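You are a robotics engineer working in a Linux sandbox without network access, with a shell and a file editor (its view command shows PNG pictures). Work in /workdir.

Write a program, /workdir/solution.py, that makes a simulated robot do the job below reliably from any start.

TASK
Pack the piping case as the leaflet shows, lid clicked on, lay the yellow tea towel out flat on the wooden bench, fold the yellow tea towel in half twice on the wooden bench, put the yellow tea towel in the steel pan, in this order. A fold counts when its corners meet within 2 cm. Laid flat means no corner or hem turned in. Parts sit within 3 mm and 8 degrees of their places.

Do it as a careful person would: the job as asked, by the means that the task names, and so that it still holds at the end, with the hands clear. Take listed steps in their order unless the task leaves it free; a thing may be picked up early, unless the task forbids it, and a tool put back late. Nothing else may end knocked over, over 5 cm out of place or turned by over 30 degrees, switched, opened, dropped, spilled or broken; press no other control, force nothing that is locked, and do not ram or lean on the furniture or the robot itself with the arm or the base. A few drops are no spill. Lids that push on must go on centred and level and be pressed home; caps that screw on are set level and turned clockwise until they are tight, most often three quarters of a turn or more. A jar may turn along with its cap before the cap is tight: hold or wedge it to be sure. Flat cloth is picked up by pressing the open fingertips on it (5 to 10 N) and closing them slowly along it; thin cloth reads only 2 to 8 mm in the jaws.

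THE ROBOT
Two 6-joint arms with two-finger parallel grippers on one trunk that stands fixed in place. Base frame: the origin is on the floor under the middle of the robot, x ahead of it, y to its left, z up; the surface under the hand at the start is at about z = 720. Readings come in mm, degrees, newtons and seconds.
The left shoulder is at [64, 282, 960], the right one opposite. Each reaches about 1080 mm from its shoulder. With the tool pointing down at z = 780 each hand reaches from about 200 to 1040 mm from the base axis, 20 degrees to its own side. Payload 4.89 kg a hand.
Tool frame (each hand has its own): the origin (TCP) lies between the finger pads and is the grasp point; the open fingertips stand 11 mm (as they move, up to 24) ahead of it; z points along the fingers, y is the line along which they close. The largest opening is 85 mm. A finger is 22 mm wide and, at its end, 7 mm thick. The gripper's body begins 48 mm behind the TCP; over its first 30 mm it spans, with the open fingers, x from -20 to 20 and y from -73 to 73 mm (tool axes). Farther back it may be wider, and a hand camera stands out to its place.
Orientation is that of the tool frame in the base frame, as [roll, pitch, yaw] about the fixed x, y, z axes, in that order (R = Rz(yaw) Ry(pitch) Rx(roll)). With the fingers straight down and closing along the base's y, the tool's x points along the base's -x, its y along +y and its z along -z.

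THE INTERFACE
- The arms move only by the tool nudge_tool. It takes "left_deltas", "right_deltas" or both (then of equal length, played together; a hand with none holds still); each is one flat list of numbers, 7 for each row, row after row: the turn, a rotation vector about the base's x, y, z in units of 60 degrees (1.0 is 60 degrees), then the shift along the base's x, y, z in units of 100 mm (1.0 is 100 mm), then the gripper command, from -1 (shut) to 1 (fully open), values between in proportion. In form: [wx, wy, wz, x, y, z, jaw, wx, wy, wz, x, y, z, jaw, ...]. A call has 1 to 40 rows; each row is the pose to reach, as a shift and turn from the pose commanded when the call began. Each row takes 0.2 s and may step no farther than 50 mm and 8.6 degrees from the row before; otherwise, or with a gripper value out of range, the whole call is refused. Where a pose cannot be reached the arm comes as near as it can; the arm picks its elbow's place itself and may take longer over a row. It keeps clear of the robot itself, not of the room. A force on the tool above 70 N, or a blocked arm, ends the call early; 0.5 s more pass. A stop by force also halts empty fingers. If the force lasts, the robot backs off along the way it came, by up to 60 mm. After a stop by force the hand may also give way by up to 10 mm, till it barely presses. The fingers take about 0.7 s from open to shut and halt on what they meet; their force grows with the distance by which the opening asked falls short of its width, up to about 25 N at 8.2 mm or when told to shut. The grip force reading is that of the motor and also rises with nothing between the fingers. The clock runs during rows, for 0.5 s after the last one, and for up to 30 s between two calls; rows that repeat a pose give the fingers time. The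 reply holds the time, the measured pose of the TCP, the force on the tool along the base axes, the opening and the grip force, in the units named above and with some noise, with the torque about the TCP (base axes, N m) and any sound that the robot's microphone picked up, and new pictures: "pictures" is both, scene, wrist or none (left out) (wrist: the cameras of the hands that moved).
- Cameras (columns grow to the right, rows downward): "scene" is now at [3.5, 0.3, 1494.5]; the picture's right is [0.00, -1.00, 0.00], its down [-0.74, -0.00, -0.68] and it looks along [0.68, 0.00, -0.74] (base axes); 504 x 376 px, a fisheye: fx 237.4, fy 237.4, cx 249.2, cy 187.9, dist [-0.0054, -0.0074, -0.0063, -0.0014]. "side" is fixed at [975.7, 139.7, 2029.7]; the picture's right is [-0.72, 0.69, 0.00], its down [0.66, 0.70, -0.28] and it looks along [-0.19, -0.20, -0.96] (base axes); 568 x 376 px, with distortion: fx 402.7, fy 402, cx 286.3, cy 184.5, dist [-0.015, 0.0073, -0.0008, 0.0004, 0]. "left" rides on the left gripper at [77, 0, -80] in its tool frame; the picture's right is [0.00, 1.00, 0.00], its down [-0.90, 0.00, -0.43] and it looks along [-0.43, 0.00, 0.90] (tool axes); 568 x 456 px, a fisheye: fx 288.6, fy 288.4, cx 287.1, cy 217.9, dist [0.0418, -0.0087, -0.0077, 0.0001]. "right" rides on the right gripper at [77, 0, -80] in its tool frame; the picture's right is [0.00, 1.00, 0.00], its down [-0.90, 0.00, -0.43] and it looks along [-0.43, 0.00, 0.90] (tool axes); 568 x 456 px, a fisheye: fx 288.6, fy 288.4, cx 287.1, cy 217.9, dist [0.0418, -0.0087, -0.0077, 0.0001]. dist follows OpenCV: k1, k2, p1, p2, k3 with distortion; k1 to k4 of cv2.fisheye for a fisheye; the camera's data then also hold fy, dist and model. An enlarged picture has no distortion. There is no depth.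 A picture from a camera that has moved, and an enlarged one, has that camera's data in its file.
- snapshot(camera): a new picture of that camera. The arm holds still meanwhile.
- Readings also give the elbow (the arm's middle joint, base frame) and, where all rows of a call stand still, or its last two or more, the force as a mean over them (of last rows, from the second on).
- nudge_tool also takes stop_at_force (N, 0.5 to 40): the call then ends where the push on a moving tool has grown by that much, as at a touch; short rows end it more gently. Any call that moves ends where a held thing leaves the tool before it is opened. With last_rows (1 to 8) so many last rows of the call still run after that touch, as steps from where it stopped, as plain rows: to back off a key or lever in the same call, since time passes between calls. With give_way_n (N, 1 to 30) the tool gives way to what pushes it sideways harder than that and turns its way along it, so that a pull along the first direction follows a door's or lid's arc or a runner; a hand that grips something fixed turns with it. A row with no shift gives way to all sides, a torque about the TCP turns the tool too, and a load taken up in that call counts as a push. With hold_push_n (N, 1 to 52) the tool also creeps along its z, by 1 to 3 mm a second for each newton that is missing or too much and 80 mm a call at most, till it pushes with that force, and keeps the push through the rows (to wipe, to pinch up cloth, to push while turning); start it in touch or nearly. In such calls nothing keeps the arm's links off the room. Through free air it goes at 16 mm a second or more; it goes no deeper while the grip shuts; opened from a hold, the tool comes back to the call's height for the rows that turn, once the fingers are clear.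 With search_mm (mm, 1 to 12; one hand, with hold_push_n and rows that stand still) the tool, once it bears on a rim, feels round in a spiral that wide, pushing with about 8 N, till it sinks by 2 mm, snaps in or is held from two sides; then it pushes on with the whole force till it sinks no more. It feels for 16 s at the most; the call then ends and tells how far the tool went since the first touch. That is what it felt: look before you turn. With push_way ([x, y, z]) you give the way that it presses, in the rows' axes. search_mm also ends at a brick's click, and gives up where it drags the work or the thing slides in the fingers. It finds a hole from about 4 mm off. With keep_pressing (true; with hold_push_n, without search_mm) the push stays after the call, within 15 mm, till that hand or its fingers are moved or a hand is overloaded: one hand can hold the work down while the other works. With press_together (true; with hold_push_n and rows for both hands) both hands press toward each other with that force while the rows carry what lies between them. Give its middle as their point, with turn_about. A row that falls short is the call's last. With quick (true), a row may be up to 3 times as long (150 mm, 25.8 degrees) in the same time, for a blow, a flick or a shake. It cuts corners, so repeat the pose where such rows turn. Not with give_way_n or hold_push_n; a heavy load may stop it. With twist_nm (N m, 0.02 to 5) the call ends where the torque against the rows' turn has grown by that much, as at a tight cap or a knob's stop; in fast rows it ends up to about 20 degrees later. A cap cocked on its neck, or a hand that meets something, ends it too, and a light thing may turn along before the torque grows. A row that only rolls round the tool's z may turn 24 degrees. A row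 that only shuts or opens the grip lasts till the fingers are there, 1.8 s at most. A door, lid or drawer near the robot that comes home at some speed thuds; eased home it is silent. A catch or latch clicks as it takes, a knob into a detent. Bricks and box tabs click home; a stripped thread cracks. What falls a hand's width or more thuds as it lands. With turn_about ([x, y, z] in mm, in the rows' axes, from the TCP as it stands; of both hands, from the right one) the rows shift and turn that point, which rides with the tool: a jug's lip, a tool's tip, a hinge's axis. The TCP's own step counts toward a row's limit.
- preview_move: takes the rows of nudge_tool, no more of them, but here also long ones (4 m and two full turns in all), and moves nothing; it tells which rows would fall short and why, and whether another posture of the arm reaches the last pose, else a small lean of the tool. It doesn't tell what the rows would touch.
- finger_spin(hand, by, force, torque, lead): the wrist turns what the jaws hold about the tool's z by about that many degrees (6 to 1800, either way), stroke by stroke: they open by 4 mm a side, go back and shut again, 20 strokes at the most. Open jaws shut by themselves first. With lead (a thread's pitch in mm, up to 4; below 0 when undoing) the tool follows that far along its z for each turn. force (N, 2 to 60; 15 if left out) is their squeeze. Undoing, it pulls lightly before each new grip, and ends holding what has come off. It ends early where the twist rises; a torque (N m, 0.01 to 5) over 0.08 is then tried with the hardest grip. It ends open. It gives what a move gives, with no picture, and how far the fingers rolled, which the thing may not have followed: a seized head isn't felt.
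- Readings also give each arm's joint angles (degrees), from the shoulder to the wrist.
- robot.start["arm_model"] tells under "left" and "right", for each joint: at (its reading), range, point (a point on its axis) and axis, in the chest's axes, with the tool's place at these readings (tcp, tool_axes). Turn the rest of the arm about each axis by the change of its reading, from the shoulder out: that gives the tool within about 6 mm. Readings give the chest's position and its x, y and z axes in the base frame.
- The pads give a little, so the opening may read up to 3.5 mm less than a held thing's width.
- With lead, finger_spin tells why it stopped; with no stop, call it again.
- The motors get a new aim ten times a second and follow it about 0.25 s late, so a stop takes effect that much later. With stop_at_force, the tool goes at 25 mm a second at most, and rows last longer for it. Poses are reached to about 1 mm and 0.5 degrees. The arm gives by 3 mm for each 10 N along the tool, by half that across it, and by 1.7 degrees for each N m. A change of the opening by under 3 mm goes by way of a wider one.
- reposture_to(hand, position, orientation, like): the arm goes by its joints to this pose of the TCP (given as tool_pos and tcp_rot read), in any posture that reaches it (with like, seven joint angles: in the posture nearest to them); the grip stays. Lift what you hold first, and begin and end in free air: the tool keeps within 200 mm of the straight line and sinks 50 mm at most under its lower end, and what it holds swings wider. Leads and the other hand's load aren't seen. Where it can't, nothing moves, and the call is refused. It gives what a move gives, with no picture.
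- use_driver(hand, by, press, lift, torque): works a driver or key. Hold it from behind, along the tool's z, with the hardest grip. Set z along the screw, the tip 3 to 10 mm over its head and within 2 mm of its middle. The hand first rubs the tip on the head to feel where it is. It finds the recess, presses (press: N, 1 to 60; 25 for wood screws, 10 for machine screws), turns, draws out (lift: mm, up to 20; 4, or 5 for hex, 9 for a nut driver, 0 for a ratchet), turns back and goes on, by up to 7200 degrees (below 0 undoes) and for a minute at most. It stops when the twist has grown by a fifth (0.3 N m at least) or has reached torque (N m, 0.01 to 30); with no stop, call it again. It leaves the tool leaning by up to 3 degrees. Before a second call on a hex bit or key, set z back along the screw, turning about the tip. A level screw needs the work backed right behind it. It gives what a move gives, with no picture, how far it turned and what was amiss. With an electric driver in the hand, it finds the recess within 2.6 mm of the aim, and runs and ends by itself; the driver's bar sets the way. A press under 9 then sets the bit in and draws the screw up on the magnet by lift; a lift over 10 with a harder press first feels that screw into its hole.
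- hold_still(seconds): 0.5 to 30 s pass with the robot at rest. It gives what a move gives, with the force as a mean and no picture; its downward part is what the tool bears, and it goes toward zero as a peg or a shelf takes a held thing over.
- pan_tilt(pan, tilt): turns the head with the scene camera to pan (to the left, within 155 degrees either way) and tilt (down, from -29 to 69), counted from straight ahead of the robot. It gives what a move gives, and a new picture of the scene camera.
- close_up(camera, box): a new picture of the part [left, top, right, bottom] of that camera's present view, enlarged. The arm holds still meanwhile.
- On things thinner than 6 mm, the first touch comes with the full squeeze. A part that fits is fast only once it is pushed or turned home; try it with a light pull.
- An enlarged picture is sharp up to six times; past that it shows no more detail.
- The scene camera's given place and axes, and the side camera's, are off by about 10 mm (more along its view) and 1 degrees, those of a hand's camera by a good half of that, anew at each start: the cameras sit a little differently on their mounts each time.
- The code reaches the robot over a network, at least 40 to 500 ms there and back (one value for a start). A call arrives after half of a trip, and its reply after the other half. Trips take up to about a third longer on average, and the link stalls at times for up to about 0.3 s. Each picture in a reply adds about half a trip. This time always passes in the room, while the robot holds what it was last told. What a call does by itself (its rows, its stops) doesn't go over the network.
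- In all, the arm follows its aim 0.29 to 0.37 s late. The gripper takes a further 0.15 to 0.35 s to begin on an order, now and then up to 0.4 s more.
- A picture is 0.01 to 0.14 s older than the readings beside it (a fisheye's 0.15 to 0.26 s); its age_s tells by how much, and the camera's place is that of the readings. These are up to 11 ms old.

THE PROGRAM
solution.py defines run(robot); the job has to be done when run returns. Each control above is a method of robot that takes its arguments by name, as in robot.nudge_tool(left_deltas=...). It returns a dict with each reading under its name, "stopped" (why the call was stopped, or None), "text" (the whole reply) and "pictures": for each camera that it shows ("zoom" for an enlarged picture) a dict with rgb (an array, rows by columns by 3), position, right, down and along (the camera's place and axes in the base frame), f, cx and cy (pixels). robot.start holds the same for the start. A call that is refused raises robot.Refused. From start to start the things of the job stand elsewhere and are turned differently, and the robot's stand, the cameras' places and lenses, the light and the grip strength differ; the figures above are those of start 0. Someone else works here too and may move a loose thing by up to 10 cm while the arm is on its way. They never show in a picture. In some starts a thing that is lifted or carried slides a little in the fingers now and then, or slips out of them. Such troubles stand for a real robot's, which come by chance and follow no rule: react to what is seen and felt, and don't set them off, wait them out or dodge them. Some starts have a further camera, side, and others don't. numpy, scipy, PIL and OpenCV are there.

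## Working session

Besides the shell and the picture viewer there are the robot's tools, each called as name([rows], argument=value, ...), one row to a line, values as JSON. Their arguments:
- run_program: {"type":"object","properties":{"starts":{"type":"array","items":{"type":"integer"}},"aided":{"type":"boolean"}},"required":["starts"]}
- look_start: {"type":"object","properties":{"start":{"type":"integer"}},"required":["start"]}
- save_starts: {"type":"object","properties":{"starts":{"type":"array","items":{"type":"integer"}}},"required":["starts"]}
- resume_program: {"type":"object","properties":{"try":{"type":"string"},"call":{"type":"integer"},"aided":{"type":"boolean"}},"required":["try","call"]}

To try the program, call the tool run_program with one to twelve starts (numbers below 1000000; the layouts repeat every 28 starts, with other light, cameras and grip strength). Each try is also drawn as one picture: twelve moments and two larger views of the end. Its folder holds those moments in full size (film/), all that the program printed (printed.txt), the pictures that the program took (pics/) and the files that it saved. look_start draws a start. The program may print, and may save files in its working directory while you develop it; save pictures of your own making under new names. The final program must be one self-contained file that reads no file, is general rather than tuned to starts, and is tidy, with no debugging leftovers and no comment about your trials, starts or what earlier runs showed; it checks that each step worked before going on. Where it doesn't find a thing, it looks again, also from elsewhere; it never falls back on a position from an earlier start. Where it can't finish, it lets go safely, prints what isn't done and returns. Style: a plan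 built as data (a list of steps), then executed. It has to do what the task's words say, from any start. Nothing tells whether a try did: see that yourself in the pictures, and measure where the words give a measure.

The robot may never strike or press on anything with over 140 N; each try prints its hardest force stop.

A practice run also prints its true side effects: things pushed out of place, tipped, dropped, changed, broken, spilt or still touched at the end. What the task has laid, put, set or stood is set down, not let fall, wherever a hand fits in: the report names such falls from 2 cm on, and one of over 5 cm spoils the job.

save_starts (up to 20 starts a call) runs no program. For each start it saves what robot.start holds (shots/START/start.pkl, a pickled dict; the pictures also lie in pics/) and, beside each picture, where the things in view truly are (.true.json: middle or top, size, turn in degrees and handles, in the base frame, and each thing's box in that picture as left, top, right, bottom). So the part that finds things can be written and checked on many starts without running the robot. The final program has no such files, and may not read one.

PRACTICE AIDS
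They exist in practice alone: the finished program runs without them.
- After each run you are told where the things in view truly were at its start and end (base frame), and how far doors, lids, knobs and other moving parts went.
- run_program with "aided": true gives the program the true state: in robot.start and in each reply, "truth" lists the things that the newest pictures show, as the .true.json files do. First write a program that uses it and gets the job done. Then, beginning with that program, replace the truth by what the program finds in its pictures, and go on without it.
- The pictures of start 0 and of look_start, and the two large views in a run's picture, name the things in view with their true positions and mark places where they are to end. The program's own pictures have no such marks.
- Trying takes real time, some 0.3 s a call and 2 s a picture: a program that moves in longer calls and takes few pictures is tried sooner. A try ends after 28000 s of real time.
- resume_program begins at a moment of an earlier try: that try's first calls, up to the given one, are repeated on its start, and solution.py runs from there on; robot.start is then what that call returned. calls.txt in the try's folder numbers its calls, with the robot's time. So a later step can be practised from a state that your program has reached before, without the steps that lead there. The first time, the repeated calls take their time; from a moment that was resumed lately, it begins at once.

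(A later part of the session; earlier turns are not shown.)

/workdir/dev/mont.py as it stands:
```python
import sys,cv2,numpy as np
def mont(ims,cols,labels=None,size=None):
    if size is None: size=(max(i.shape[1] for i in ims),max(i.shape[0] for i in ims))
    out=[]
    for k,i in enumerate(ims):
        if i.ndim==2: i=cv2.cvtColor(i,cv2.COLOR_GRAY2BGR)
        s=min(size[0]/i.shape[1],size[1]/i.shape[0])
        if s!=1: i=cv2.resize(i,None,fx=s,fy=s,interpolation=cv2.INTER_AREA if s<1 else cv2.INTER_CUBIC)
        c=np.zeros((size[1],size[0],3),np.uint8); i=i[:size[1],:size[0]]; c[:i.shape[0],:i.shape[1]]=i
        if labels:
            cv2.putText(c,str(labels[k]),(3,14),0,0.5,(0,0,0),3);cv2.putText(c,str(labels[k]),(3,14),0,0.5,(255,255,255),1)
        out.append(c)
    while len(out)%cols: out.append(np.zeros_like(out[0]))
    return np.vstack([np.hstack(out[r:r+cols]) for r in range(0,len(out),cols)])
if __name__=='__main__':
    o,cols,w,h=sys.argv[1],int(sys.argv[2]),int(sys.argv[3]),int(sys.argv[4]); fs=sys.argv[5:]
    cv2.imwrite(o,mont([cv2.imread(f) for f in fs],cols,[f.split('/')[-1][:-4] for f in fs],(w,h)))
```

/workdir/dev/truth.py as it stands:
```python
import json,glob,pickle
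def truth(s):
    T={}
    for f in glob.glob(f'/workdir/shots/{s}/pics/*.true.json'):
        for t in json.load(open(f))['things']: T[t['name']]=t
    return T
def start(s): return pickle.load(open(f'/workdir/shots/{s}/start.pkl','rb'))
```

```bash
cd /workdir && cat src/k_towel.py
```

```text
# ---------------------------------------------------------------- the towel

LENGTH, WIDTH = 403.0, 305.0
DIAGONAL = math.hypot(LENGTH, WIDTH)
PINCH_OPENING = 50.0
CORNER_DEPTH = 38.0
CORNER_INSET = CORNER_DEPTH / math.sqrt(2)
EDGE_INSET = 22.0
HEM_HANGS = Hang.pairs(WIDTH - 2 * CORNER_INSET, 45, LENGTH - CORNER_INSET, loose=True)


def corner_hang(hand):
    return Hang({hand: (0.0, 0.0)}, DIAGONAL - CORNER_DEPTH)


def corner_aim(cloth, corner):
    """The pinch across a corner, as near to its tip as both fingertips are on the cloth."""
    for depth in np.arange(CORNER_DEPTH, 76, 4):
        fingers = level_frame(corner.point, corner.yaw).to_base([(-depth, side * (PINCH_OPENING / 2 + 3), 0) for side in (-1, 1)])
        if cloth.plan_distance(fingers).max() < -2:
            break
    return Aim(corner.point - heading(corner.yaw) * depth - UP, corner.yaw, PINCH_OPENING, True)


def fold_pinches(frame, width):
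    """The stations at which two hands can pinch the two ends of a fold that runs along the frame's y."""
    return [hang.station(frame, PINCH_OPENING, True) for hang in Hang.pairs(width - 2 * EDGE_INSET, 90, 0.0)]


class Spreader:
    """Lays the towel out flat.

    Hung from one corner and drawn out, it shows the opposite corner; laid down from these two, it shows the other two.
    Laid down from the ends of a hem, the hem that trails comes out clean, and laid down from that one, all of it does.
    """

    SPEED = 36.0

    def __init__(self, hands):
        self.hands, self.scene = hands, hands.scene
        self.taken = self.trailing = None
        self.was_flat = False

    def is_flat(self, cloth):
        corners = cloth.quadrangle()
        sides = np.sort(np.linalg.norm(corners - np.roll(corners, 1, 0), axis=1))
        rim = np.vstack([np.linspace(a, b, 16) for a, b in zip(corners, np.roll(corners, -1, 0))])
        log('FLAT?',np.round(sides),np.round(cloth.plan_distance(corners),1),round(np.abs(cloth.plan_distance(rim)).max(),1),round(cloth.area/LENGTH/WIDTH,3),round(self.taken.plan_distance(rim).min()),round(cloth.sure.mean(),3))
        return (np.abs(sides - [WIDTH, WIDTH, LENGTH, LENGTH]).max() < 16 and cloth.plan_distance(corners).max() < 9
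                and np.abs(cloth.plan_distance(rim)).max() < 13 and self.taken.plan_distance(rim).min() > -6)

    # ---- where it can be laid

    def final_schemes(self):
        """The ways to lay it wholly on the free bench from the ends of a hem, so that it can be folded there."""
        schemes = []
        for frame, cost in self.hands.placements(self.taken, (0, LENGTH, WIDTH), (0, LENGTH, WIDTH), 7.5, 45):
            run_in = self.hands.run_in_over_edge(frame, WIDTH)
            lay = Lay(frame, 2 * cost + (0 if run_in else 30), run_in or 30.0, 7.0, bool(run_in))
            schemes += [Scheme(0.0, {}, hang, lay, fold_pinches(lay.at(LENGTH / 2), WIDTH)) for hang in HEM_HANGS]
        return self.hands.planner.rank(schemes)

    def preparing_schemes(self):
        """The ways to lay it from the ends of a hem so that the other hem can be taken for one of the best final lays."""
        schemes, finals = [], self.final_schemes()[:6]
        for frame, cost in self.hands.placements(self.taken, (-25, 190, WIDTH), (-25, LENGTH, WIDTH), 15, 60):
            run_in = self.hands.run_in_over_edge(frame, WIDTH)
            lay = Lay(frame, cost, run_in or 45.0, 22.0, bool(run_in))
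            swings = [abs(wrap(bearing(-frame.r[:, 0]) - bearing(final.lay.frame.r[:, 0]))) + 3 * k for k, final in enumerate(finals)]
            if swings and min(swings) < 100:
                sequel = finals[int(np.argmin(swings))].hang.station(lay.at(CORNER_INSET, turned=180), PINCH_OPENING, True)
                schemes += [Scheme(0.4 * min(swings), {}, hang, lay, [sequel]) for hang in HEM_HANGS]
        return schemes

    def drawing_schemes(self, hand):
        """The ways to draw it out from one corner so that the other hand can take the corner that trails."""
        schemes, hang = [], corner_hang(hand)
        for frame, cost in self.hands.placements(self.taken, (-115, 190, 170), (-115, 330, 230), 30, 110):
            lay = Lay(frame, cost, 95.0, 130.0)
            trailing = Aim(lay.at(CORNER_DEPTH).p, bearing(-frame.r[:, 0]), PINCH_OPENING, True)
            aslant = abs(wrap(bearing(frame.r[:, 0]) - self.scene.bench.yaw - (90 if hand == "left" else -90)))
            if aslant < 125:
                schemes.append(Scheme(0.25 * aslant, {}, hang, lay, [{**lay.stations(hang)[-1], other(hand): trailing}]))
        return schemes

    def diagonal_schemes(self):
        """The ways to lay it from two opposite corners so that, with one of them still held, the corner next to it can be taken."""
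        schemes = []
        for frame, cost in self.hands.placements(self.taken, (-14, 110, 300), (-14, 200, 420), 30, 80):
            run_in = self.hands.run_in_over_edge(frame, 140)
            for height, hang in itertools.product((45.0, 115.0), Hang.pairs(DIAGONAL - 2 * CORNER_DEPTH, 90, 232.0, loose=True)):
                lay = Lay(frame, cost + 0.15 * height + (0 if run_in else 40), run_in + 25 if run_in else 70.0, height, bool(run_in))
                schemes.append(Scheme(0.0, {}, hang, lay, [self.next_corner(hang, lay, hand) for hand in HANDS]))
        return schemes

    @staticmethod
    def next_corner(hang, lay, holder):
        """The station after a diagonal lay at which one hand holds on and the other pinches the corner next to it."""
        side = np.sign(hang.holds[holder][0])
        aim = Aim(lay.at(CORNER_DEPTH, side * 74).p, bearing(-lay.frame.r[:, 0]) + side * 8, PINCH_OPENING, True)
        return {holder: lay.stations(hang)[-1][holder], other(holder): aim}

    # ---- the passes

    def carry(self, schemes, middle):
        scheme = self.hands.lift([replace(scheme, at_corners=True) for scheme in schemes], middle, self.SPEED)
        self.hands.lay(scheme, self.SPEED)
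        self.trailing = scheme.lay.frame.p
        return scheme

    def lift_by_corner(self, cloth, schemes, height):
        """Lifts the towel by the corner that looks best; `schemes` holds those of each hand."""
        corners = sorted(cloth.corners(), key=lambda corner: 10 * min(corner.flaw, 4) - 0.12 * dist(corner.point, cloth.middle))
        log('CORNERS',[(np.round(c.point[:2]).astype(int).tolist(),round(c.yaw),round(c.flaw,1)) for c in corners])
        schemes = {hand: self.hands.planner.rank(schemes(hand))[:20] for hand in HANDS}
        for corner in corners:
            with contextlib.suppress(Unreachable):
                return self.hands.lift([replace(scheme, pinches={hand: corner_aim(cloth, corner)}, at_corners=True) for hand in HANDS
                                        for scheme in schemes[hand]], at_height(cloth.middle, self.scene.floor + height), self.SPEED)
        raise Unreachable("no corner of the towel is within reach")

    def lay_by_diagonal(self, drawn):
        """Takes the end that trails in the free hand and lays the towel down from both."""
        hands, (holder,) = self.hands, self.hands.holding
        cloth = hands.watch(drawn.lay.at(30).p)
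        corners = [corner for corner in cloth.corners() if heading(corner.yaw) @ drawn.lay.frame.r[:, 0] < 0.2]
        log('ENDS',[(np.round(drawn.lay.frame.to_local(c.point)[:2]).astype(int).tolist(),round(c.flaw,1)) for c in corners])
        if not corners:
            raise Missed("the towel's trailing end is not in sight")
        aim = corner_aim(cloth, max(corners, key=lambda corner: dist(corner.point, hands.rig.fingertips(holder))))
        middle = at_height((aim.point + hands.rig.fingertips(holder)) / 2, self.scene.floor + 230)
        return self.carry([replace(scheme, pinches={other(holder): aim}) for scheme in self.diagonal_schemes()], middle)

    def lay_by_next_corner(self, laid):
        """After a diagonal lay: lets one corner go, takes the one next to the other, and lays the towel down from that hem."""
        hands = self.hands
        holder = min(HANDS, key=lambda hand: hands.planner.best_way([self.next_corner(laid.hang, laid.lay, hand)], {})[0])
        hands.release([other(holder)])
        expected, held = self.next_corner(laid.hang, laid.lay, holder)[other(holder)], hands.rig.fingertips(holder)
        cloth = hands.watch(laid.lay.at(50).p)
        corners = [corner for corner in cloth.corners() if dist(corner.point, expected.point) < 130 and dist(corner.point, held) < 315
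                   and abs(wrap(corner.yaw - expected.yaw)) < 70]
        log('NEXT',holder,[(np.round(laid.lay.frame.to_local(c.point)[:2]).astype(int).tolist(),round(c.flaw,1),round(dist(c.point,held))) for c in cloth.corners()])
        if not corners:
            raise Missed("the towel's next corner is not in sight")
        aim = corner_aim(cloth, min(corners, key=lambda corner: corner.flaw + dist(corner.point, expected.point) / 60))
        middle = at_height((aim.point + held) / 2, self.scene.floor + 260)
        self.carry([replace(scheme, pinches={other(holder): aim}) for scheme in self.preparing_schemes()], middle)

    def open_out(self, cloth):
        hands, drawn = self.hands, self.lift_by_corner(cloth, self.drawing_schemes, 300.0)
        hands.lay(drawn, self.SPEED)
        for _ in range(2):
            (first,) = hands.holding
            laid = self.lay_by_diagonal(drawn)
            if laid.hang.span > DIAGONAL - 2 * CORNER_DEPTH - 60:
                return self.lay_by_next_corner(laid)
            hands.release([first])
            drawn = self.carry(self.drawing_schemes(other(first)), at_height(laid.lay.at(150).p, self.scene.floor + 330))
        raise Missed("the hands do not find opposite corners of the towel")

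    def hems(self, cloth):
        """The pairs of corners, counterclockwise, that are the ends of a short hem; first the one that trailed last."""
        found = []
        for a, b in itertools.permutations([corner for corner in cloth.corners() if corner.flaw < 2.2], 2):
            outward = bearing(b.point - a.point) - 90
            if WIDTH - 55 < dist(a.point, b.point) < WIDTH + 20 and max(abs(wrap(a.yaw - outward + 45)), abs(wrap(b.yaw - outward - 45))) < 28 \
                    and np.abs(cloth.plan_distance(np.linspace(a.point, b.point, 9))).max() < 30:
                found.append((a, b))
        log('HEMS',[(np.round(c.point[:2]).astype(int).tolist(),round(c.yaw),round(c.flaw,1)) for c in cloth.corners()],len(found))
        return sorted(found, key=lambda hem: hem[0].flaw + hem[1].flaw if self.trailing is None
                      else dist((hem[0].point + hem[1].point) / 2, self.trailing))

    def lay_by_hem(self, cloth):
        """Lays the towel down from the ends of a hem; tells whether there was one that the hands could take."""
        middle = at_height(cloth.middle, self.scene.floor + 230)
        for right, left in self.hems(cloth):
            outward = bearing(left.point - right.point) - 90
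            for schemes in (self.final_schemes, self.preparing_schemes):
                with contextlib.suppress(Unreachable):
                    return self.carry([replace(scheme, cost=scheme.cost + 0.2 * abs(wrap(bearing(scheme.lay.frame.r[:, 0]) - outward)), pinches={
                        hand: corner_aim(cloth, left if side > 0 else right) for hand, (side, _) in scheme.hang.holds.items()})
                        for scheme in schemes()], middle)
        return False

    def let_go(self):
        """Lays down what the hands still hold."""
        hands, rig = self.hands, self.hands.rig
        for hand in sorted(hands.holding, key=rig.width):
            high = rig.fingertips(hand)[2] > self.scene.floor + 45
            if len(hands.holding) == 1 and high and rig.width(hand) > hands.HELD_WIDTH:
                with contextlib.suppress(Failed):
                    lays = [Lay(frame, cost, 0.0, 20.0, heaped=230.0)
                            for frame, cost in hands.placements(self.scene.taken(), (-70, 200, 150), (-110, 260, 240), 30, 110)]
                    self.carry([Scheme(0.0, {}, corner_hang(hand), lay, []) for lay in lays], rig.fingertips(hand) + UP * 30)
            hands.release([hand])

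    def uncover(self):
        """Lifts the towel, looks for tips where it lay, and lays it down clear of all tips."""
        scene, cloth = self.scene, self.hands.watch()
        places = [level_frame(cloth.middle + heading(yaw) * 230 + UP * 60, yaw) for yaw in range(0, 360, 30)]
        lays = [Lay(frame, 0.0, 0.0, 300.0, heaped=100.0) for frame in places if scene.bench.plan_distance(frame.p) < -40
                and min(scene.things[name].plan_distance(frame.p) for name in ("leaflet", "lid")) > 110]
        try:
            (hand,) = self.lift_by_corner(cloth, lambda hand: [Scheme(0.0, {}, corner_hang(hand), lay, []) for lay in lays], 520.0).pinches
            view = self.hands.rig.look_at(cloth.middle, 380.0, [other(hand)])
            if view:
                known = dict(scene.things)
                scene.find_towel([view])
                scene.find_tips([view])
                scene.things.update(known)
        finally:
            self.let_go()
        self.hands.watch(self.trailing)

    def lay_flat(self):
        """If an earlier call has ended with the towel flat, it is laid down anew even if it still is."""
        place, anew = None, self.was_flat
        for attempt in range(10):
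            self.taken = self.scene.taken()
            try:
                cloth = self.hands.watch(place)
                if self.is_flat(cloth) and not (anew and attempt == 0):
                    self.was_flat = True
                    return
                if not self.lay_by_hem(cloth):
                    self.open_out(cloth)
                place = (self.trailing + np.mean([self.hands.rig.fingertips(hand) for hand in HANDS], 0)) / 2 * [1, 1, 0] + UP * self.scene.floor
                self.hands.release(HANDS)
            except (Missed, Dropped, Blocked) as trouble:
                log('TROUBLE',repr(trouble))
                self.let_go()
                place = None
        raise Failed("the towel does not lie flat")


class Folder:
    """Folds the towel by lifting it along its middle and laying it down again, and takes it to the pan."""

    HALF, QUARTER = LENGTH / 2 - 2, WIDTH / 2 - 3
    GATHER_OPENING = 64.0

    def __init__(self, hands):
        self.hands, self.scene = hands, hands.scene
        self.hems_side = self.corners_side = None

    def fold(self, cloth, lays, bias, speed):
        """Folds the towel across its longer sides; `lays` pairs each lay with its sequels. The half that will lie on top
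        is taken `bias` mm short, as it gains as much in the laying."""
        corners = cloth.quadrangle()
        corners = np.roll(corners, int(dist(*corners[:2]) + dist(*corners[2:]) < dist(*corners[1:3]) + dist(*corners[::3])), 0)
        ends, schemes = (corners[:2].mean(0), corners[2:].mean(0)), []
        drop = (dist(*corners[:2]) + dist(*corners[2:])) / 4 - 2
        for yaw in bearing(ends[0] - ends[1]) + np.array([90, -90]):
            frame = level_frame(np.mean(ends, 0) - heading(yaw) * bias - UP, yaw)
            for hang, (lay, sequels) in itertools.product(Hang.pairs(dist(*ends) - 2 * EDGE_INSET, 90, drop), lays):
                swing = abs(wrap(bearing(lay.frame.r[:, 0]) - yaw))
                cost = 0.25 * swing + 0.04 * dist(lay.frame.p, frame.p)
                if swing < 130:
                    schemes.append(Scheme(cost, hang.station(frame, PINCH_OPENING, True), hang, lay, sequels))
        scheme = self.hands.lift(schemes, np.mean(ends, 0) + UP * (drop + 25), speed)
        self.hands.lay(scheme, speed)
        self.hands.release(HANDS)
        return scheme

    def check_fold(self, place, halved, across):
        """Layers that do not meet make the outline longer by half of what they miss, and wider by all of it."""
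        corners = self.hands.watch(place).quadrangle()
        sides = np.sort(np.linalg.norm(corners - np.roll(corners, 1, 0), axis=1))
        log('FOLD?',np.round(sides),np.round(self.hands.cloth.plan_distance(corners),1))
        if np.hypot(2 * np.abs(sides[:2] - halved).max(), np.abs(sides[2:] - across).max()) > 200:
            raise Missed("the towel's corners do not meet")

    def fold_once(self):
        hands, lays = self.hands, []
        for frame, cost in hands.placements(self.scene.taken(), (-16, self.HALF + 8, WIDTH + 8), (-30, self.HALF + 15, WIDTH + 30), 15, 70):
            lay = Lay(frame, cost, 14.0, 6.0)
            lays.append((lay, fold_pinches(lay.at(self.HALF / 2, turned=90), self.HALF)))
        lay = self.fold(hands.cloth, lays, 0.0, 26.0).lay
        self.hems_side = -lay.frame.r[:, 0]
        self.check_fold(lay.at(self.HALF / 2).p, self.HALF, WIDTH)

    def fold_twice(self):
        hands, cloth, lays = self.hands, self.hands.cloth, []
        carriers = [hand for hand in HANDS if np.isfinite(hands.planner.estimate([{hand: Aim(self.scene.things["pan"].pose.p, 0.0)}]))]
        for frame, cost in hands.placements(self.scene.taken(), (-8, self.QUARTER + 8, self.HALF + 50), (0, self.QUARTER + 30, self.HALF + 110), 15, 40):
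            run_in = hands.run_in_over_edge(frame, self.HALF)
            if run_in:
                lay = Lay(frame, cost + 0.5 * abs(wrap(bearing(frame.r[:, 0]) - self.scene.bench.yaw)), run_in, 11.0, True)
                lays.append((lay, [{hand: Aim(lay.at(30).p, bearing(frame.r[:, 0]), self.GATHER_OPENING, True)} for hand in carriers]))
        scheme = self.fold(cloth, lays, 5.0, 18.0)
        with_hems = max(HANDS, key=lambda hand: hands.pinched[hand] @ self.hems_side)
        self.corners_side = scheme.lay.frame.r @ [-1, np.sign(scheme.hang.holds[with_hems][0]), 0]
        self.check_fold(scheme.lay.at(self.QUARTER / 2).p, self.QUARTER, self.HALF)

    def pan_schemes(self, cloth):
        """The ways to take all layers beside the towel's four corners, and to lay it in the pan with that end ahead."""
        corners, pan, schemes = cloth.quadrangle(), self.scene.things["pan"], []
        free, *neighbours = np.roll(corners, -int(np.argmax(corners @ self.corners_side)), 0)[[0, 1, 3]]
        short, long = sorted((corner - free for corner in neighbours), key=np.linalg.norm)
        inward = np.cross(UP, unit(short)) * np.sign(np.cross(short, long)[2])
        aim = Aim(free + unit(short) * 30 + inward * (self.GATHER_OPENING / 2 - 9), bearing(-short), self.GATHER_OPENING, True, inward)
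        far, middle = free + short + long, free + (short + long) / 2
        ahead = aim.point + inward * (self.GATHER_OPENING / 2 - 6) - far
        for hand, yaw in itertools.product(HANDS, pan.yaw + np.array([90, -90])):
            turned = turn(UP, yaw - bearing(long))
            frame = level_frame(at_height(pan.pose.p + turned @ (far - middle), self.scene.floor + 4), bearing(turned @ ahead))
            hang = Hang({hand: (0.0, wrap(aim.yaw - bearing(ahead)))}, np.linalg.norm(ahead))
            schemes.append(Scheme(0.1 * abs(wrap(yaw - bearing(long))), {hand: aim}, hang, Lay(frame, 0.0, 5.0, 12.0), []))
        return schemes, middle

    def put_in_pan(self):
        hands, scene, cloth = self.hands, self.scene, self.hands.cloth
        view = hands.rig.look_at(scene.things["pan"].pose.p, 400.0)
        if not (view and scene.find_pan([view])) and not scene.find_pan(scene.overview()):
            raise Failed("the pan is not in sight")
        schemes, middle = self.pan_schemes(cloth)
        scheme = hands.lift(schemes, middle + UP * 255, 20.0)
        hands.lay(scheme, 18.0)
        hands.release(list(hands.holding))
        cloth = hands.watch(at_height(scene.things["pan"].pose.p, scene.floor))
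        log('PAN?',np.round(scene.things["pan"].pose.to_local(cloth.quadrangle())[:,:2]).tolist())
        if scene.things["pan"].plan_distance(cloth.outline).max() > 10:
            raise Missed("the towel is not wholly in the pan")
```

```bash
cd /workdir && cat dev/watch.py dev/lib.py dev/t_kin.py exp/e0lib.py | cut -c1-260 && grep -c . runs/023_start31/log.txt && grep -E "^(TRUTH|SCHEME|TROUBLE|FLAT|=====)" runs/023_start31/log.txt | tail -32 | cut -c1-250
```

```text
"""python dev/watch.py RUN first last [tag] : top-down views of the watch pictures with true corners"""
import sys
def log(*a): pass
exec(open('/workdir/dev/lib.py').read())
run=sys.argv[1]; a,b=int(sys.argv[2]),int(sys.argv[3]); tag=sys.argv[4] if len(sys.argv)>4 else 'watch'
rig=mkrig(run); ims=[]; labs=[]; last=-9
for d in shots(run):
    if a<=d['n']<=b and (d['tag']==tag or tag=='all'):
        if tag=='watch' and d['n']-last<=3: continue
        last=d['n']; v=mkview(rig,d); t=d['truth'].get('yellow tea towel'); B=d['truth'].get('wooden bench')
        c=np.mean(t['own_corners'],0) if t else v.on_level(v.centre,722)
        sh=Sheet(Pose(at_height(c,722),np.array([[0,-1,0],[-1,0,0],[0,0,-1.]])),(640,560),2.0)
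        im,seen=v.flatten(sh); im=im.copy()
        for k,q in enumerate(t['own_corners'] if t else []):
            p=tuple(int(x) for x in sh.to_pixels(v.cast(np.array(q),722))); cv2.circle(im,p,2,(255,0,0),-1); cv2.putText(im,str(k),(p[0]+3,p[1]-3),0,0.45,(0,0,255),1)
        ims.append(im); labs.append(f"{d['n']} {t['lies_open'] if t else ''}")
show(ims[:20],4,labs[:20])
import sys,glob,json,pickle,os
sys.path.insert(0,'/workdir/dev')
from truth import truth,start
from mont import mont
for f in sorted(glob.glob('/workdir/src/*.py')): exec(compile(open(f).read(),f,'exec'))
def bgr(i): return np.ascontiguousarray(i[...,::-1])
def show(ims,cols,labels=None,size=None,out='/workdir/view/a.png'): cv2.imwrite(out,mont([bgr(i) if i.ndim==3 else i for i in ims],cols,labels,size))
def loadpic(png):
    d=json.load(open(png[:-3]+'json')); d['rgb']=bgr(cv2.imread(png)); return d
class Still:
    """fake robot that only returns the start pictures"""
    def __init__(s,n): s.start=start(n)
    def snapshot(s,camera): return {'pictures':{camera:s.start['pictures'][camera]}}
def shots(run):
    out=[json.loads(l) for l in open(f'/workdir/runs/{run}/shots.jsonl')]
    pngs=[p for p in sorted(glob.glob(f'/workdir/runs/{run}/pics/*.png'),key=lambda p:int(os.path.basename(p).split('_')[0])) if not os.path.basename(p).startswith('000')]
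    pngs=pngs[len(pngs)-len(out):] if len(pngs)>len(out) else pngs
    for d,p in zip(out,pngs):
        assert p.endswith(d['cam']+'.png'),(p,d['cam']); d['png']=p
    return [d for d in out if 'png' in d]
class Fake:
    def __init__(s,n): s.start=start(n%28)
def mkrig(run): return Rig(Fake(int(run.split('start')[1])))
def mkview(rig,d):
    rig.reading=d['reading']; p=dict(d['pic']); p['rgb']=bgr(cv2.imread(d['png'])); return rig.view_of(d['camera'],p)
"""offline kinematic test of the towel pipeline with ideal cloth: python dev/t_kin.py N..."""
import sys
VERB='-v' in sys.argv
OUT=[]
def log(*a):
    OUT.append(' '.join(map(str,a)))
    if VERB: print(*a)
exec(open('/workdir/dev/lib.py').read())
np.set_printoptions(suppress=True,linewidth=200,precision=1)
class KinRobot:
    def __init__(s,n):
        s.start=start(n); s.r=dict(s.start); s.time=0; s.rig=None; s.mingap=999; s.minclear=999
    def nudge_tool(s,pictures=None,**kw):
        rig=s.rig; r=dict(s.r); tr={}
        for h in HANDS:
            if h+'_deltas' not in kw: continue
            D=np.reshape(kw[h+'_deltas'],(-1,7)); P=rig.pose(h)
            st=np.diff(np.vstack([np.zeros(7),D]),axis=0)
            assert np.linalg.norm(st[:,3:6],axis=1).max()<=.5001 and max(np.linalg.norm(turn_between(rotation(a*60),rotation(b*60))) for a,b in zip(np.vstack([np.zeros(3),D[:-1,:3]]),D[:,:3]))<=8.6,('step',st)
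            tr[h]=[Pose(P.p+d[3:6]*100,rotation(d[:3]*60)@P.r) for d in D]
            if 'stop_at_force' in kw:
                if len([k for k in kw if 'deltas' in k])==2: pass
                else: tr[h]=[q for q in tr[h] if q.advanced(finger_reach(rig.opening[h])).p[2]-11*abs(q.r[2,0])>720] or [P]
        if len(tr)==2 and 'stop_at_force' in kw:
            ok=[k for k in range(len(tr['left'])) if dist(tr['left'][k].advanced(24).p,tr['right'][k].advanced(24).p)<=s.span] or [0]
            tr={h:tr[h][:ok[-1]+1] for h in tr}
        for h in tr:
            J,f,_=rig.arms[h].solve(*stacked(tr[h])); a=rig.arms[h]
            if not ((J>=a.low-[3,3,9,4,8,3])&(J<=a.high+[3,3,9,4,8,3])).all(): log('!! unreachable row',h,np.round(J[~f][0]))
            c=rig.clearance(h,tr[h],ignore=('bench','towel')).min(); s.minclear=min(s.minclear,c)
            Q=tr[h][-1]; w=(np.reshape(kw[h+'_deltas'],(-1,7))[-1,6]+1)*42.5
            r[h+'_tool_pos']=Q.p.tolist(); r[h+'_tcp_rot']=Rotation.from_matrix(Q.r).as_euler('xyz',degrees=True).tolist(); r[h+'_gripper_width']=max(w,7.); r[h+'_finger_force']=25.
        s.mingap=min(s.mingap,rig.arm_gap(tr).min()); s.time+=.2*len(next(iter(tr.values())))+.8
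        r['stopped']=None; r['text']=''; s.r=r; return r
def mkscene(n):
    rb=KinRobot(n); rig=Rig(rb); rb.rig=rig; sc=Scene(rig); T=truth(n); B=T['wooden bench']; yaw=B['yaw']-90; yaw=wrap(yaw,180) if abs(wrap(yaw,180))<44 else 45
    sc.bench=Box.standing(B['top'],yaw,BENCH,719); F=level_frame(at_height(B['top'],720)-heading(yaw)*347.5,yaw)
    t=T['piping case']; sc.things['case']=Box.standing(t['centre'],t['yaw'],CASE,720); sc.set_lid(level_frame(at_height(t['centre'],783),t['yaw']))
    t=T['towel pan']; b=Box.standing(t['top'],t['yaw'],PAN,720); sc.things['pan']=Tray(b.pose,b.size)
    sc.things['board']=Box.standing(F.to_base([314,335,0]),yaw,BOARD,720)
    foot=level_frame(F.to_base([448,70,0]),yaw); face=foot.r@turn([0,1,0],27); sl=265/math.cos(math.radians(27))
    sc.things['leaflet']=Box(Pose(foot.p+face@[10,0,sl/2],face),np.array([20.,480,sl])); sc.things["leaflet's back"]=Box.standing(foot.to_base([158,0,0]),yaw,(70,480,265),720)
    for h in HANDS:
        Q=rig.resting_pose(h); rb.r[h+'_tool_pos']=Q.p.tolist(); rb.r[h+'_tcp_rot']=Rotation.from_matrix(Q.r).as_euler('xyz',degrees=True).tolist()
    rig.reading=rb.r
    return rb,rig,sc,T
def mkcloth(sc,polys):
    sh=sc.area(2.0); sh.frame.p[2]=722; m=np.zeros(sh.shape,np.uint8)
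    for P in polys: cv2.fillPoly(m,[np.int32(sh.to_pixels(np.array(P))*16)],1,shift=4)
    sc.things['towel']=Cloth(sh,m>0,np.ones(sh.shape,bool)); return sc.things['towel']
def trial(n):
    rb,rig,sc,T=mkscene(n); H=ClothHands(rig,sc); sp=Spreader(H); fo=Folder(H); state={}
    t=T['yellow tea towel']; c=at_height(t['centre'],722); A=at_height(t['own_corners'][3],722); fr=level_frame(A,bearing(c-A))
    state['polys']=[c+circle(95),fr.to_base([(0,0,0),(90,90,0),(90,-90,0)])]; mkcloth(sc,state['polys'])
    rig.look=lambda cam:'view'; sc.find_towel=lambda v:mkcloth(sc,state['polys']); sc.find_pan=lambda v:True
    H.displacement=lambda *a:np.zeros(3)
    ost=H.stretch
    def stretch(l): rb.span=l-50; ost(l)
    H.stretch=stretch; olay=H.lay
    def lay(s,speed):
        olay(s,speed); F=s.lay.frame; d=s.hang.drop
        rect=lambda a,b,w:F.to_base([(a,-w/2,0),(b,-w/2,0),(b,w/2,0),(a,w/2,0)])
        if d>450: P=[F.to_base([(0,0,0),(70,70,0),(350,90,0),(350,-90,0),(70,-70,0)])]
        elif d>350: P=[rect(0,403 if s.lay.height<10 else 350,305)]
        elif d==232: P=[F.to_base([(0,69*k,0),(225,240*k,0),(225,-230*k,0)]) for k in (1,-1)]
        elif len(s.hang.holds)==2: P=[rect(0,d+1,s.hang.span+46)]
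        else: P=[sc.things['pan'].pose.to_base([(-75,-100,0),(75,-100,0),(75,100,0),(-75,100,0)])]
        state['polys']=P
    H.lay=lay; t0=time.time(); res='OK'
    try:
        for f in (sp.lay_flat,fo.fold_once,fo.fold_twice,fo.put_in_pan): log('==',f.__name__); f()
    except Failed as e: res=repr(e)+' in '+f.__name__
    except Exception:
        import traceback; res=traceback.format_exc()[-500:]
    return f'{n} {res} cpu{time.time()-t0:.0f} move{rb.time:.0f} gap{rb.mingap:.0f} clear{rb.minclear:.0f} costs {[l.split()[1] for l in OUT if l.startswith("SCHEME")]} {[l for l in OUT if l.startswith(("TROUBLE","!!"))][:2]}'
for n in [int(a) for a in sys.argv[1:] if a.isdigit()]:
    OUT.clear(); print(trial(n),flush=True); open(f'/tmp/kin{n}.txt','w').write('\n'.join(OUT))

_LOG=[]
def log(*a):
    if not _LOG: _LOG.append(open('log.txt','a'))
    print(*a,file=_LOG[0],flush=True)

class R0:
    def __init__(s, robot):
        s.robot=robot; s.last=robot.start; s.jaw={h:(85. if robot.start[h+'_gripper_width']>8 else 0.) for h in HANDS}
        for h in HANDS:
            if s.jaw[h]: s.jaw[h]=robot.start[h+'_gripper_width']
        s.arm={h:Arm(h,robot.start) for h in HANDS}; s.t0=time.time(); s.truth={}; s.take(robot.start)
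    def take(s,r):
        if 'left_tool_pos' in r: s.last=r
        tr=r.get('truth')
        if tr:
            for t in (tr['things'] if isinstance(tr,dict) else tr): s.truth[t['name']]=t
        return r
    def pose(s,h):
        return Pose(np.array(s.last[h+'_tool_pos']),Rotation.from_euler('xyz',s.last[h+'_tcp_rot'],degrees=True).as_matrix())
    def move(s,paths,speed=45,spin=8,settle=0,pictures='none',**kw):
        # paths: hand -> list of (Pose, jaw or None[, minrows])
        cur={h:s.pose(h) for h in paths}; st=dict(cur); rows={h:[] for h in paths}
        for k in range(len(next(iter(paths.values())))):
            n=1
            for h in paths:
                w=paths[h][k]; P=w[0] or cur[h]
                n=max(n,math.ceil(dist(P.p,cur[h].p)/speed),math.ceil(np.linalg.norm(turn_between(cur[h].r,P.r))/spin),w[2] if len(w)>2 else 1)
            for h in paths:
                w=paths[h][k]; P=w[0] or cur[h]; j0=s.jaw[h]; j1=j0 if w[1] is None else w[1]
                for i in range(1,n+1): rows[h].append((cur[h].toward(P,i/n),j0+(j1-j0)*i/n))
                cur[h]=P; s.jaw[h]=j1
        for h in paths: rows[h]+=[rows[h][-1]]*settle
        N=len(next(iter(rows.values())))
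        for a in range(0,N,40):
            args={}
            for h in paths:
                o=[]
                for P,j in rows[h][a:a+40]: o+=list(turn_between(st[h].r,P.r)/60)+list((P.p-st[h].p)/100)+[min(1,j/42.5-1)]
                args[h+'_deltas']=[float(x) for x in o]; st[h]=rows[h][min(a+40,N)-1][0]
            t=time.time(); ts=s.last['time']
            r=s.take(s.robot.nudge_tool(pictures=pictures if a+40>=N else 'none',**args,**kw))
            log(f"[{r['time']:.1f} +{r['time']-ts:.1f} real {time.time()-t:.1f}]",*[f"{h[0]} {r[h+'_tool_pos']} F{r.get(h+'_mean force',r[h+'_ft_force'])} w{r[h+'_gripper_width']} g{r[h+'_finger_force']}" for h in paths],(r['stopped'] or '')[:70],
                  [k+':'+str(v) for k,v in r.items() if not k.startswith(('left_','right_','left joints','right joints','chest','head','stopped')) and k not in('text','pictures','time','stopped','truth')])
            if r['stopped']: break
            if 'out of reach' in r['text']: raise Failed('reach')
        return r
    def zoom(s,cam,box):
        r=s.take(s.robot.close_up(camera=cam,box=box)); s.tw(); return r
    def tw(s):
        t=s.truth.get('yellow tea towel')
        if t: log('   towel',t['own_corners'],t['lies_open'],t['top_z'])
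    def corners(s): return np.array(s.truth['yellow tea towel']['own_corners'])
    def mid(s): return np.array(s.truth['yellow tea towel']['centre'])
    def pinch(s,H,p,yaw,w=36,f=6):
        D=pointing_down(yaw)
        s.move({H:[(Pose(at_height(p,860),D),w),(Pose(at_height(p,720+finger_reach(w)+12),D),w)]},pictures='none')
        s.move({H:[(Pose(at_height(p,720+finger_reach(w)-6),D),w)]},speed=3,stop_at_force=4)
        s.move({H:[(None,w,2),(None,0,6),(None,0,2)]},hold_push_n=f,pictures='none')
        s.move({H:[(s.pose(H).shifted([0,0,40]),0)]},speed=15,pictures='wrist')
    def top(s,H,c,z=1030):
        s.move({H:[(Pose(at_height([c[0]-50,c[1]],z),pointing_down(0,-10)),85)]},pictures='wrist',settle=1); s.tw()

    def tool(s,H,p,yaw,leans=(0,10,20,30,40,50,60,70,80)):
        out=np.array(p)-s.arm[H].base; sg=1 if out@heading(yaw)>0 else -1
        for l in leans:
            P=Pose(np.array(p,float),pointing_down(yaw,l*sg))
            if s.arm[H].fits([P]).all(): return P
        raise Failed(f'no reach {H} {p} {yaw}')
    def tipat(s,H,p,yaw,w=0):
        out=np.array(p)-s.arm[H].base; sg=1 if out@heading(yaw)>0 else -1
        for l in range(0,81,10):
            P=Pose(np.array(p,float),pointing_down(yaw,l*sg)).advanced(-finger_reach(w))
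            if s.arm[H].fits([P,P.shifted([0,0,30])]).all(): return P
        raise Failed(f'no reach {H} {p} {yaw}')
    def pinch2(s,H,p,yaw,w=50,f=7,n=8,z=720):
        P=s.tipat(H,at_height(p,z+14),yaw,w); P=P.shifted([0,0,11*abs(P.r[2,0])])
        s.move({H:[(s.tool(H,P.p+[0,0,70],yaw),w),(P,w)]})
        s.move({H:[(P.shifted([0,0,-20]),w)]},speed=4,stop_at_force=4)
        s.move({H:[(None,w,1),(None,0,n),(None,0,2)]},hold_push_n=f,push_way=[0,0,-1])
        r=s.move({H:[(s.pose(H).shifted([0,0,30]),0)]},speed=15,settle=2)
        return r[H+'_gripper_width']
    def clear_tips(s):
        B=s.truth['black pastry board']['centre'] if 'black pastry board' in s.truth else None
        L=np.array(s.truth['case lid']['centre']); Bn=np.array(s.truth['wooden bench']['top'])
        tips={n:np.array(t['centre']) for n,t in s.truth.items() if 'piping tip' in n}
        spots=[Bn+[dx,560,0] for dx in (-290,-240,-190,-140,-90,-40,10,60)]
        spots=[q for q in spots if all(dist(q[:2],t[:2])>40 for t in tips.values())]
        for n,t in tips.items():
            if t[1]-Bn[1]<240 and spots:
                q=spots.pop(0); yaw=0
                P=s.tool('left',at_height(t,t[2]+6 if t[2]>735 else 746),yaw); Q=Pose(at_height(q,P.p[2]-(8 if t[2]>745 else 0)+1),P.r)
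                s.move({'left':[(s.tool('left',P.p+[0,0,130],0),55),(P.shifted([0,0,50]),55),(P,55,4),(None,55,2),(None,0,1),(None,0,4),(P.shifted([0,0,50]),0),(s.tool('left',P.p+[0,0,130],0),0),(Q.shifted([0,0,130]),0),(Q,0,6),(None,0,2),(None,45,4),(Q.shifte
1039
SCHEME 9 {'right': ([917, -124, 721], -42), 'left': ([913, 124, 721], 44)} [21. 24.] 0 edge 7.0 {'l': [0, 0, 0, 0, 0, 0, 0, 0, 0, 0, 0], 'r': [0, 0, 0, 0, 0, 0, 0, 0, 0, 0, 0]}
TRUTH watch open 0.83 top 745.0 corners [[952, 113, 741], [550, 132, 721], [554, -145, 723], [955, -165, 721]] d01,32,03,12,02,13 [403, 402, 279, 277, 475, 502]
FLAT? [259. 275. 380. 405.] [ 6.7  5.  -1.   7.7] 17.7 0.863 28 1.0
SCHEME 132 {'right': ([580, -114, 721], -137), 'left': ([581, 101, 721], 133)} [429.  24.] -180  7.0 {'l': [0, 0, 0, 12, 36, 36, 36, 12, 0, 0, 0], 'r': [0, 0, 0, 12, 36, 36, 36, 12, 0, 0, 0]}
TRUTH watch open 0.74 top 752.0 corners [[952, 124, 721], [556, 107, 721], [554, -140, 721], [901, -177, 721]] d01,32,03,12,02,13 [396, 349, 305, 247, 478, 447]
FLAT? [231. 301. 372. 388.] [-7.2 25.1 16.5 -8.3] 31.5 0.781 26 1.0
SCHEME 83 {'left': ([931, 94, 721], 47)} [118. -48.] 90  130.0 {'l': [20, 12, 12, 12, 24, 24, 12, 0, 0, 0, 0]}
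TRUTH watch open 0.36 top 872.0 corners [[645, 333, 872], [644, -26, 723], [580, -98, 721], [636, 125, 721]] d01,32,03,12,02,13 [389, 230, 257, 96, 461, 151]
SCHEME 44 {'right': ([588, -61, 721], -106)} [22. 16.] 0 edge 115.0 {'l': [0, 0, 0, 0, 0, 0, 0, 0, 0, 0, 0], 'r': [0, 0, 0, 0, 0, 0, 0, 0, 0, 0, 0]}
TRUTH watch open 0.35 top 856.0 corners [[704, 234, 856], [625, -53, 721], [679, -229, 730], [570, 52, 722]] d01,32,03,12,02,13 [327, 302, 263, 184, 480, 119]
SCHEME 135 {'right': ([607, 54, 721], -176)} [414.  32.] -180  22.0 {'l': [0, 0, 0, 12, 24, 36, 36, 36, 12, 0, 0, 0], 'r': [10, 12, 12, 12, 24, 36, 36, 36, 12, 0, 0, 0]}
TRUTH watch open 0.72 top 757.0 corners [[545, 130, 731], [836, 106, 721], [941, -141, 721], [530, -150, 721]] d01,32,03,12,02,13 [292, 411, 281, 268, 480, 399]
FLAT? [246. 248. 352. 408.] [ 6.6 13.6  5.2 -6.9] 13.6 0.762 9 1.0
SCHEME 61 {'right': ([907, -117, 721], -39)} [118. 104.] -90  130.0 {'r': [0, 0, 0, 12, 24, 24, 12, 0, 0, 0, 0]}
TRUTH watch open 0.37 top 861.0 corners [[624, 108, 726], [645, -103, 722], [650, -377, 861], [666, -50, 721]] d01,32,03,12,02,13 [212, 356, 164, 307, 504, 57]
SCHEME 53 {'left': ([619, 69, 721], 81)} [22. 40.] 0 edge 45.0 {'r': [0, 0, 0, 0, 0, 0, 0, 0, 0, 0, 0], 'l': [0, 0, 0, 0, 0, 0, 0, 0, 0, 0, 0]}
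TRUTH watch open 0.53 top 789.0 corners [[759, 266, 789], [560, -56, 721], [784, -224, 775], [570, 63, 736]] d01,32,03,12,02,13 [385, 360, 282, 285, 491, 120]
SCHEME 123 {'right': ([606, 63, 721], 176)} [414.  32.] -180  22.0 {'l': [0, 0, 0, 12, 24, 36, 36, 36, 12, 0, 0, 0], 'r': [0, 0, 0, 0, 12, 36, 36, 36, 12, 0, 0, 0]}
TRUTH watch open 0.8 top 757.0 corners [[542, 130, 744], [945, 121, 721], [891, -175, 721], [558, -148, 725]] d01,32,03,12,02,13 [404, 334, 279, 301, 464, 471]
FLAT? [254. 281. 380. 398.] [-7.5 17.6  6.3 -1. ] 17.6 0.845 29 1.0
SCHEME 23 {'left': ([918, 91, 721], 46), 'right': ([894, -147, 721], -76)} [21. 24.] 0 edge 7.0 {'l': [10, 12, 0, 0, 0, 0, 0, 0, 0, 0, 0], 'r': [0, 0, 0, 0, 0, 0, 0, 0, 0, 0, 0]}
TRUTH watch open 0.89 top 743.0 corners [[542, 123, 727], [940, 107, 721], [929, -166, 721], [565, -191, 728]] d01,32,03,12,02,13 [398, 365, 315, 273, 483, 479]
FLAT? [295. 311. 378. 379.] [ 4.8 -1.6 -1.9  7.3] 15.4 0.937 18 1.0
SCHEME 126 {'right': ([590, -162, 721], -131), 'left': ([572, 94, 721], 135)} [429.  24.] -180  7.0 {'l': [0, 0, 0, 12, 36, 36, 36, 12, 0, 0, 0], 'r': [0, 0, 0, 12, 36, 36, 36, 12, 0, 0, 0]}
TRUTH watch open 0.81 top 758.0 corners [[552, 125, 733], [953, 125, 725], [906, -165, 721], [560, -165, 726]] d01,32,03,12,02,13 [401, 346, 290, 294, 458, 488]
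FLAT? [261. 275. 383. 398.] [-9.1  9.1  8.  -1.9] 14.2 0.859 24 1.0
SCHEME 83 {'left': ([933, 95, 721], 49)} [118. -48.] 90  130.0 {'l': [20, 12, 12, 12, 24, 24, 12, 0, 0, 0, 0]}
TRUTH watch open 0.37 top 863.0 corners [[683, 11, 721], [663, 319, 828], [729, 98, 721], [532, -38, 728]] d01,32,03,12,02,13 [327, 239, 159, 254, 98, 393]
SCHEME 44 {'right': ([563, -20, 721], -73)} [22. 16.] 0 edge 115.0 {'l': [0, 0, 0, 0, 0, 0, 0, 0, 0, 0, 0], 'r': [0, 0, 0, 0, 0, 0, 0, 0, 0, 0, 0]}
TRUTH watch open 0.44 top 851.0 corners [[530, -107, 724], [711, 190, 808], [647, -27, 721], [703, -205, 721]] d01,32,03,12,02,13 [358, 187, 199, 242, 142, 405]
TROUBLE Missed("the towel's next corner is not in sight")
SCHEME 15 {} [141. -56.] 90  20.0 {'l': [0, 0, 0, 0, 0, 12, 12, 0, 0, 0, 0, 0]}
```

```bash
cd /workdir && python dev/watch.py 023_start31 150 700
```

```text
(no output)
```

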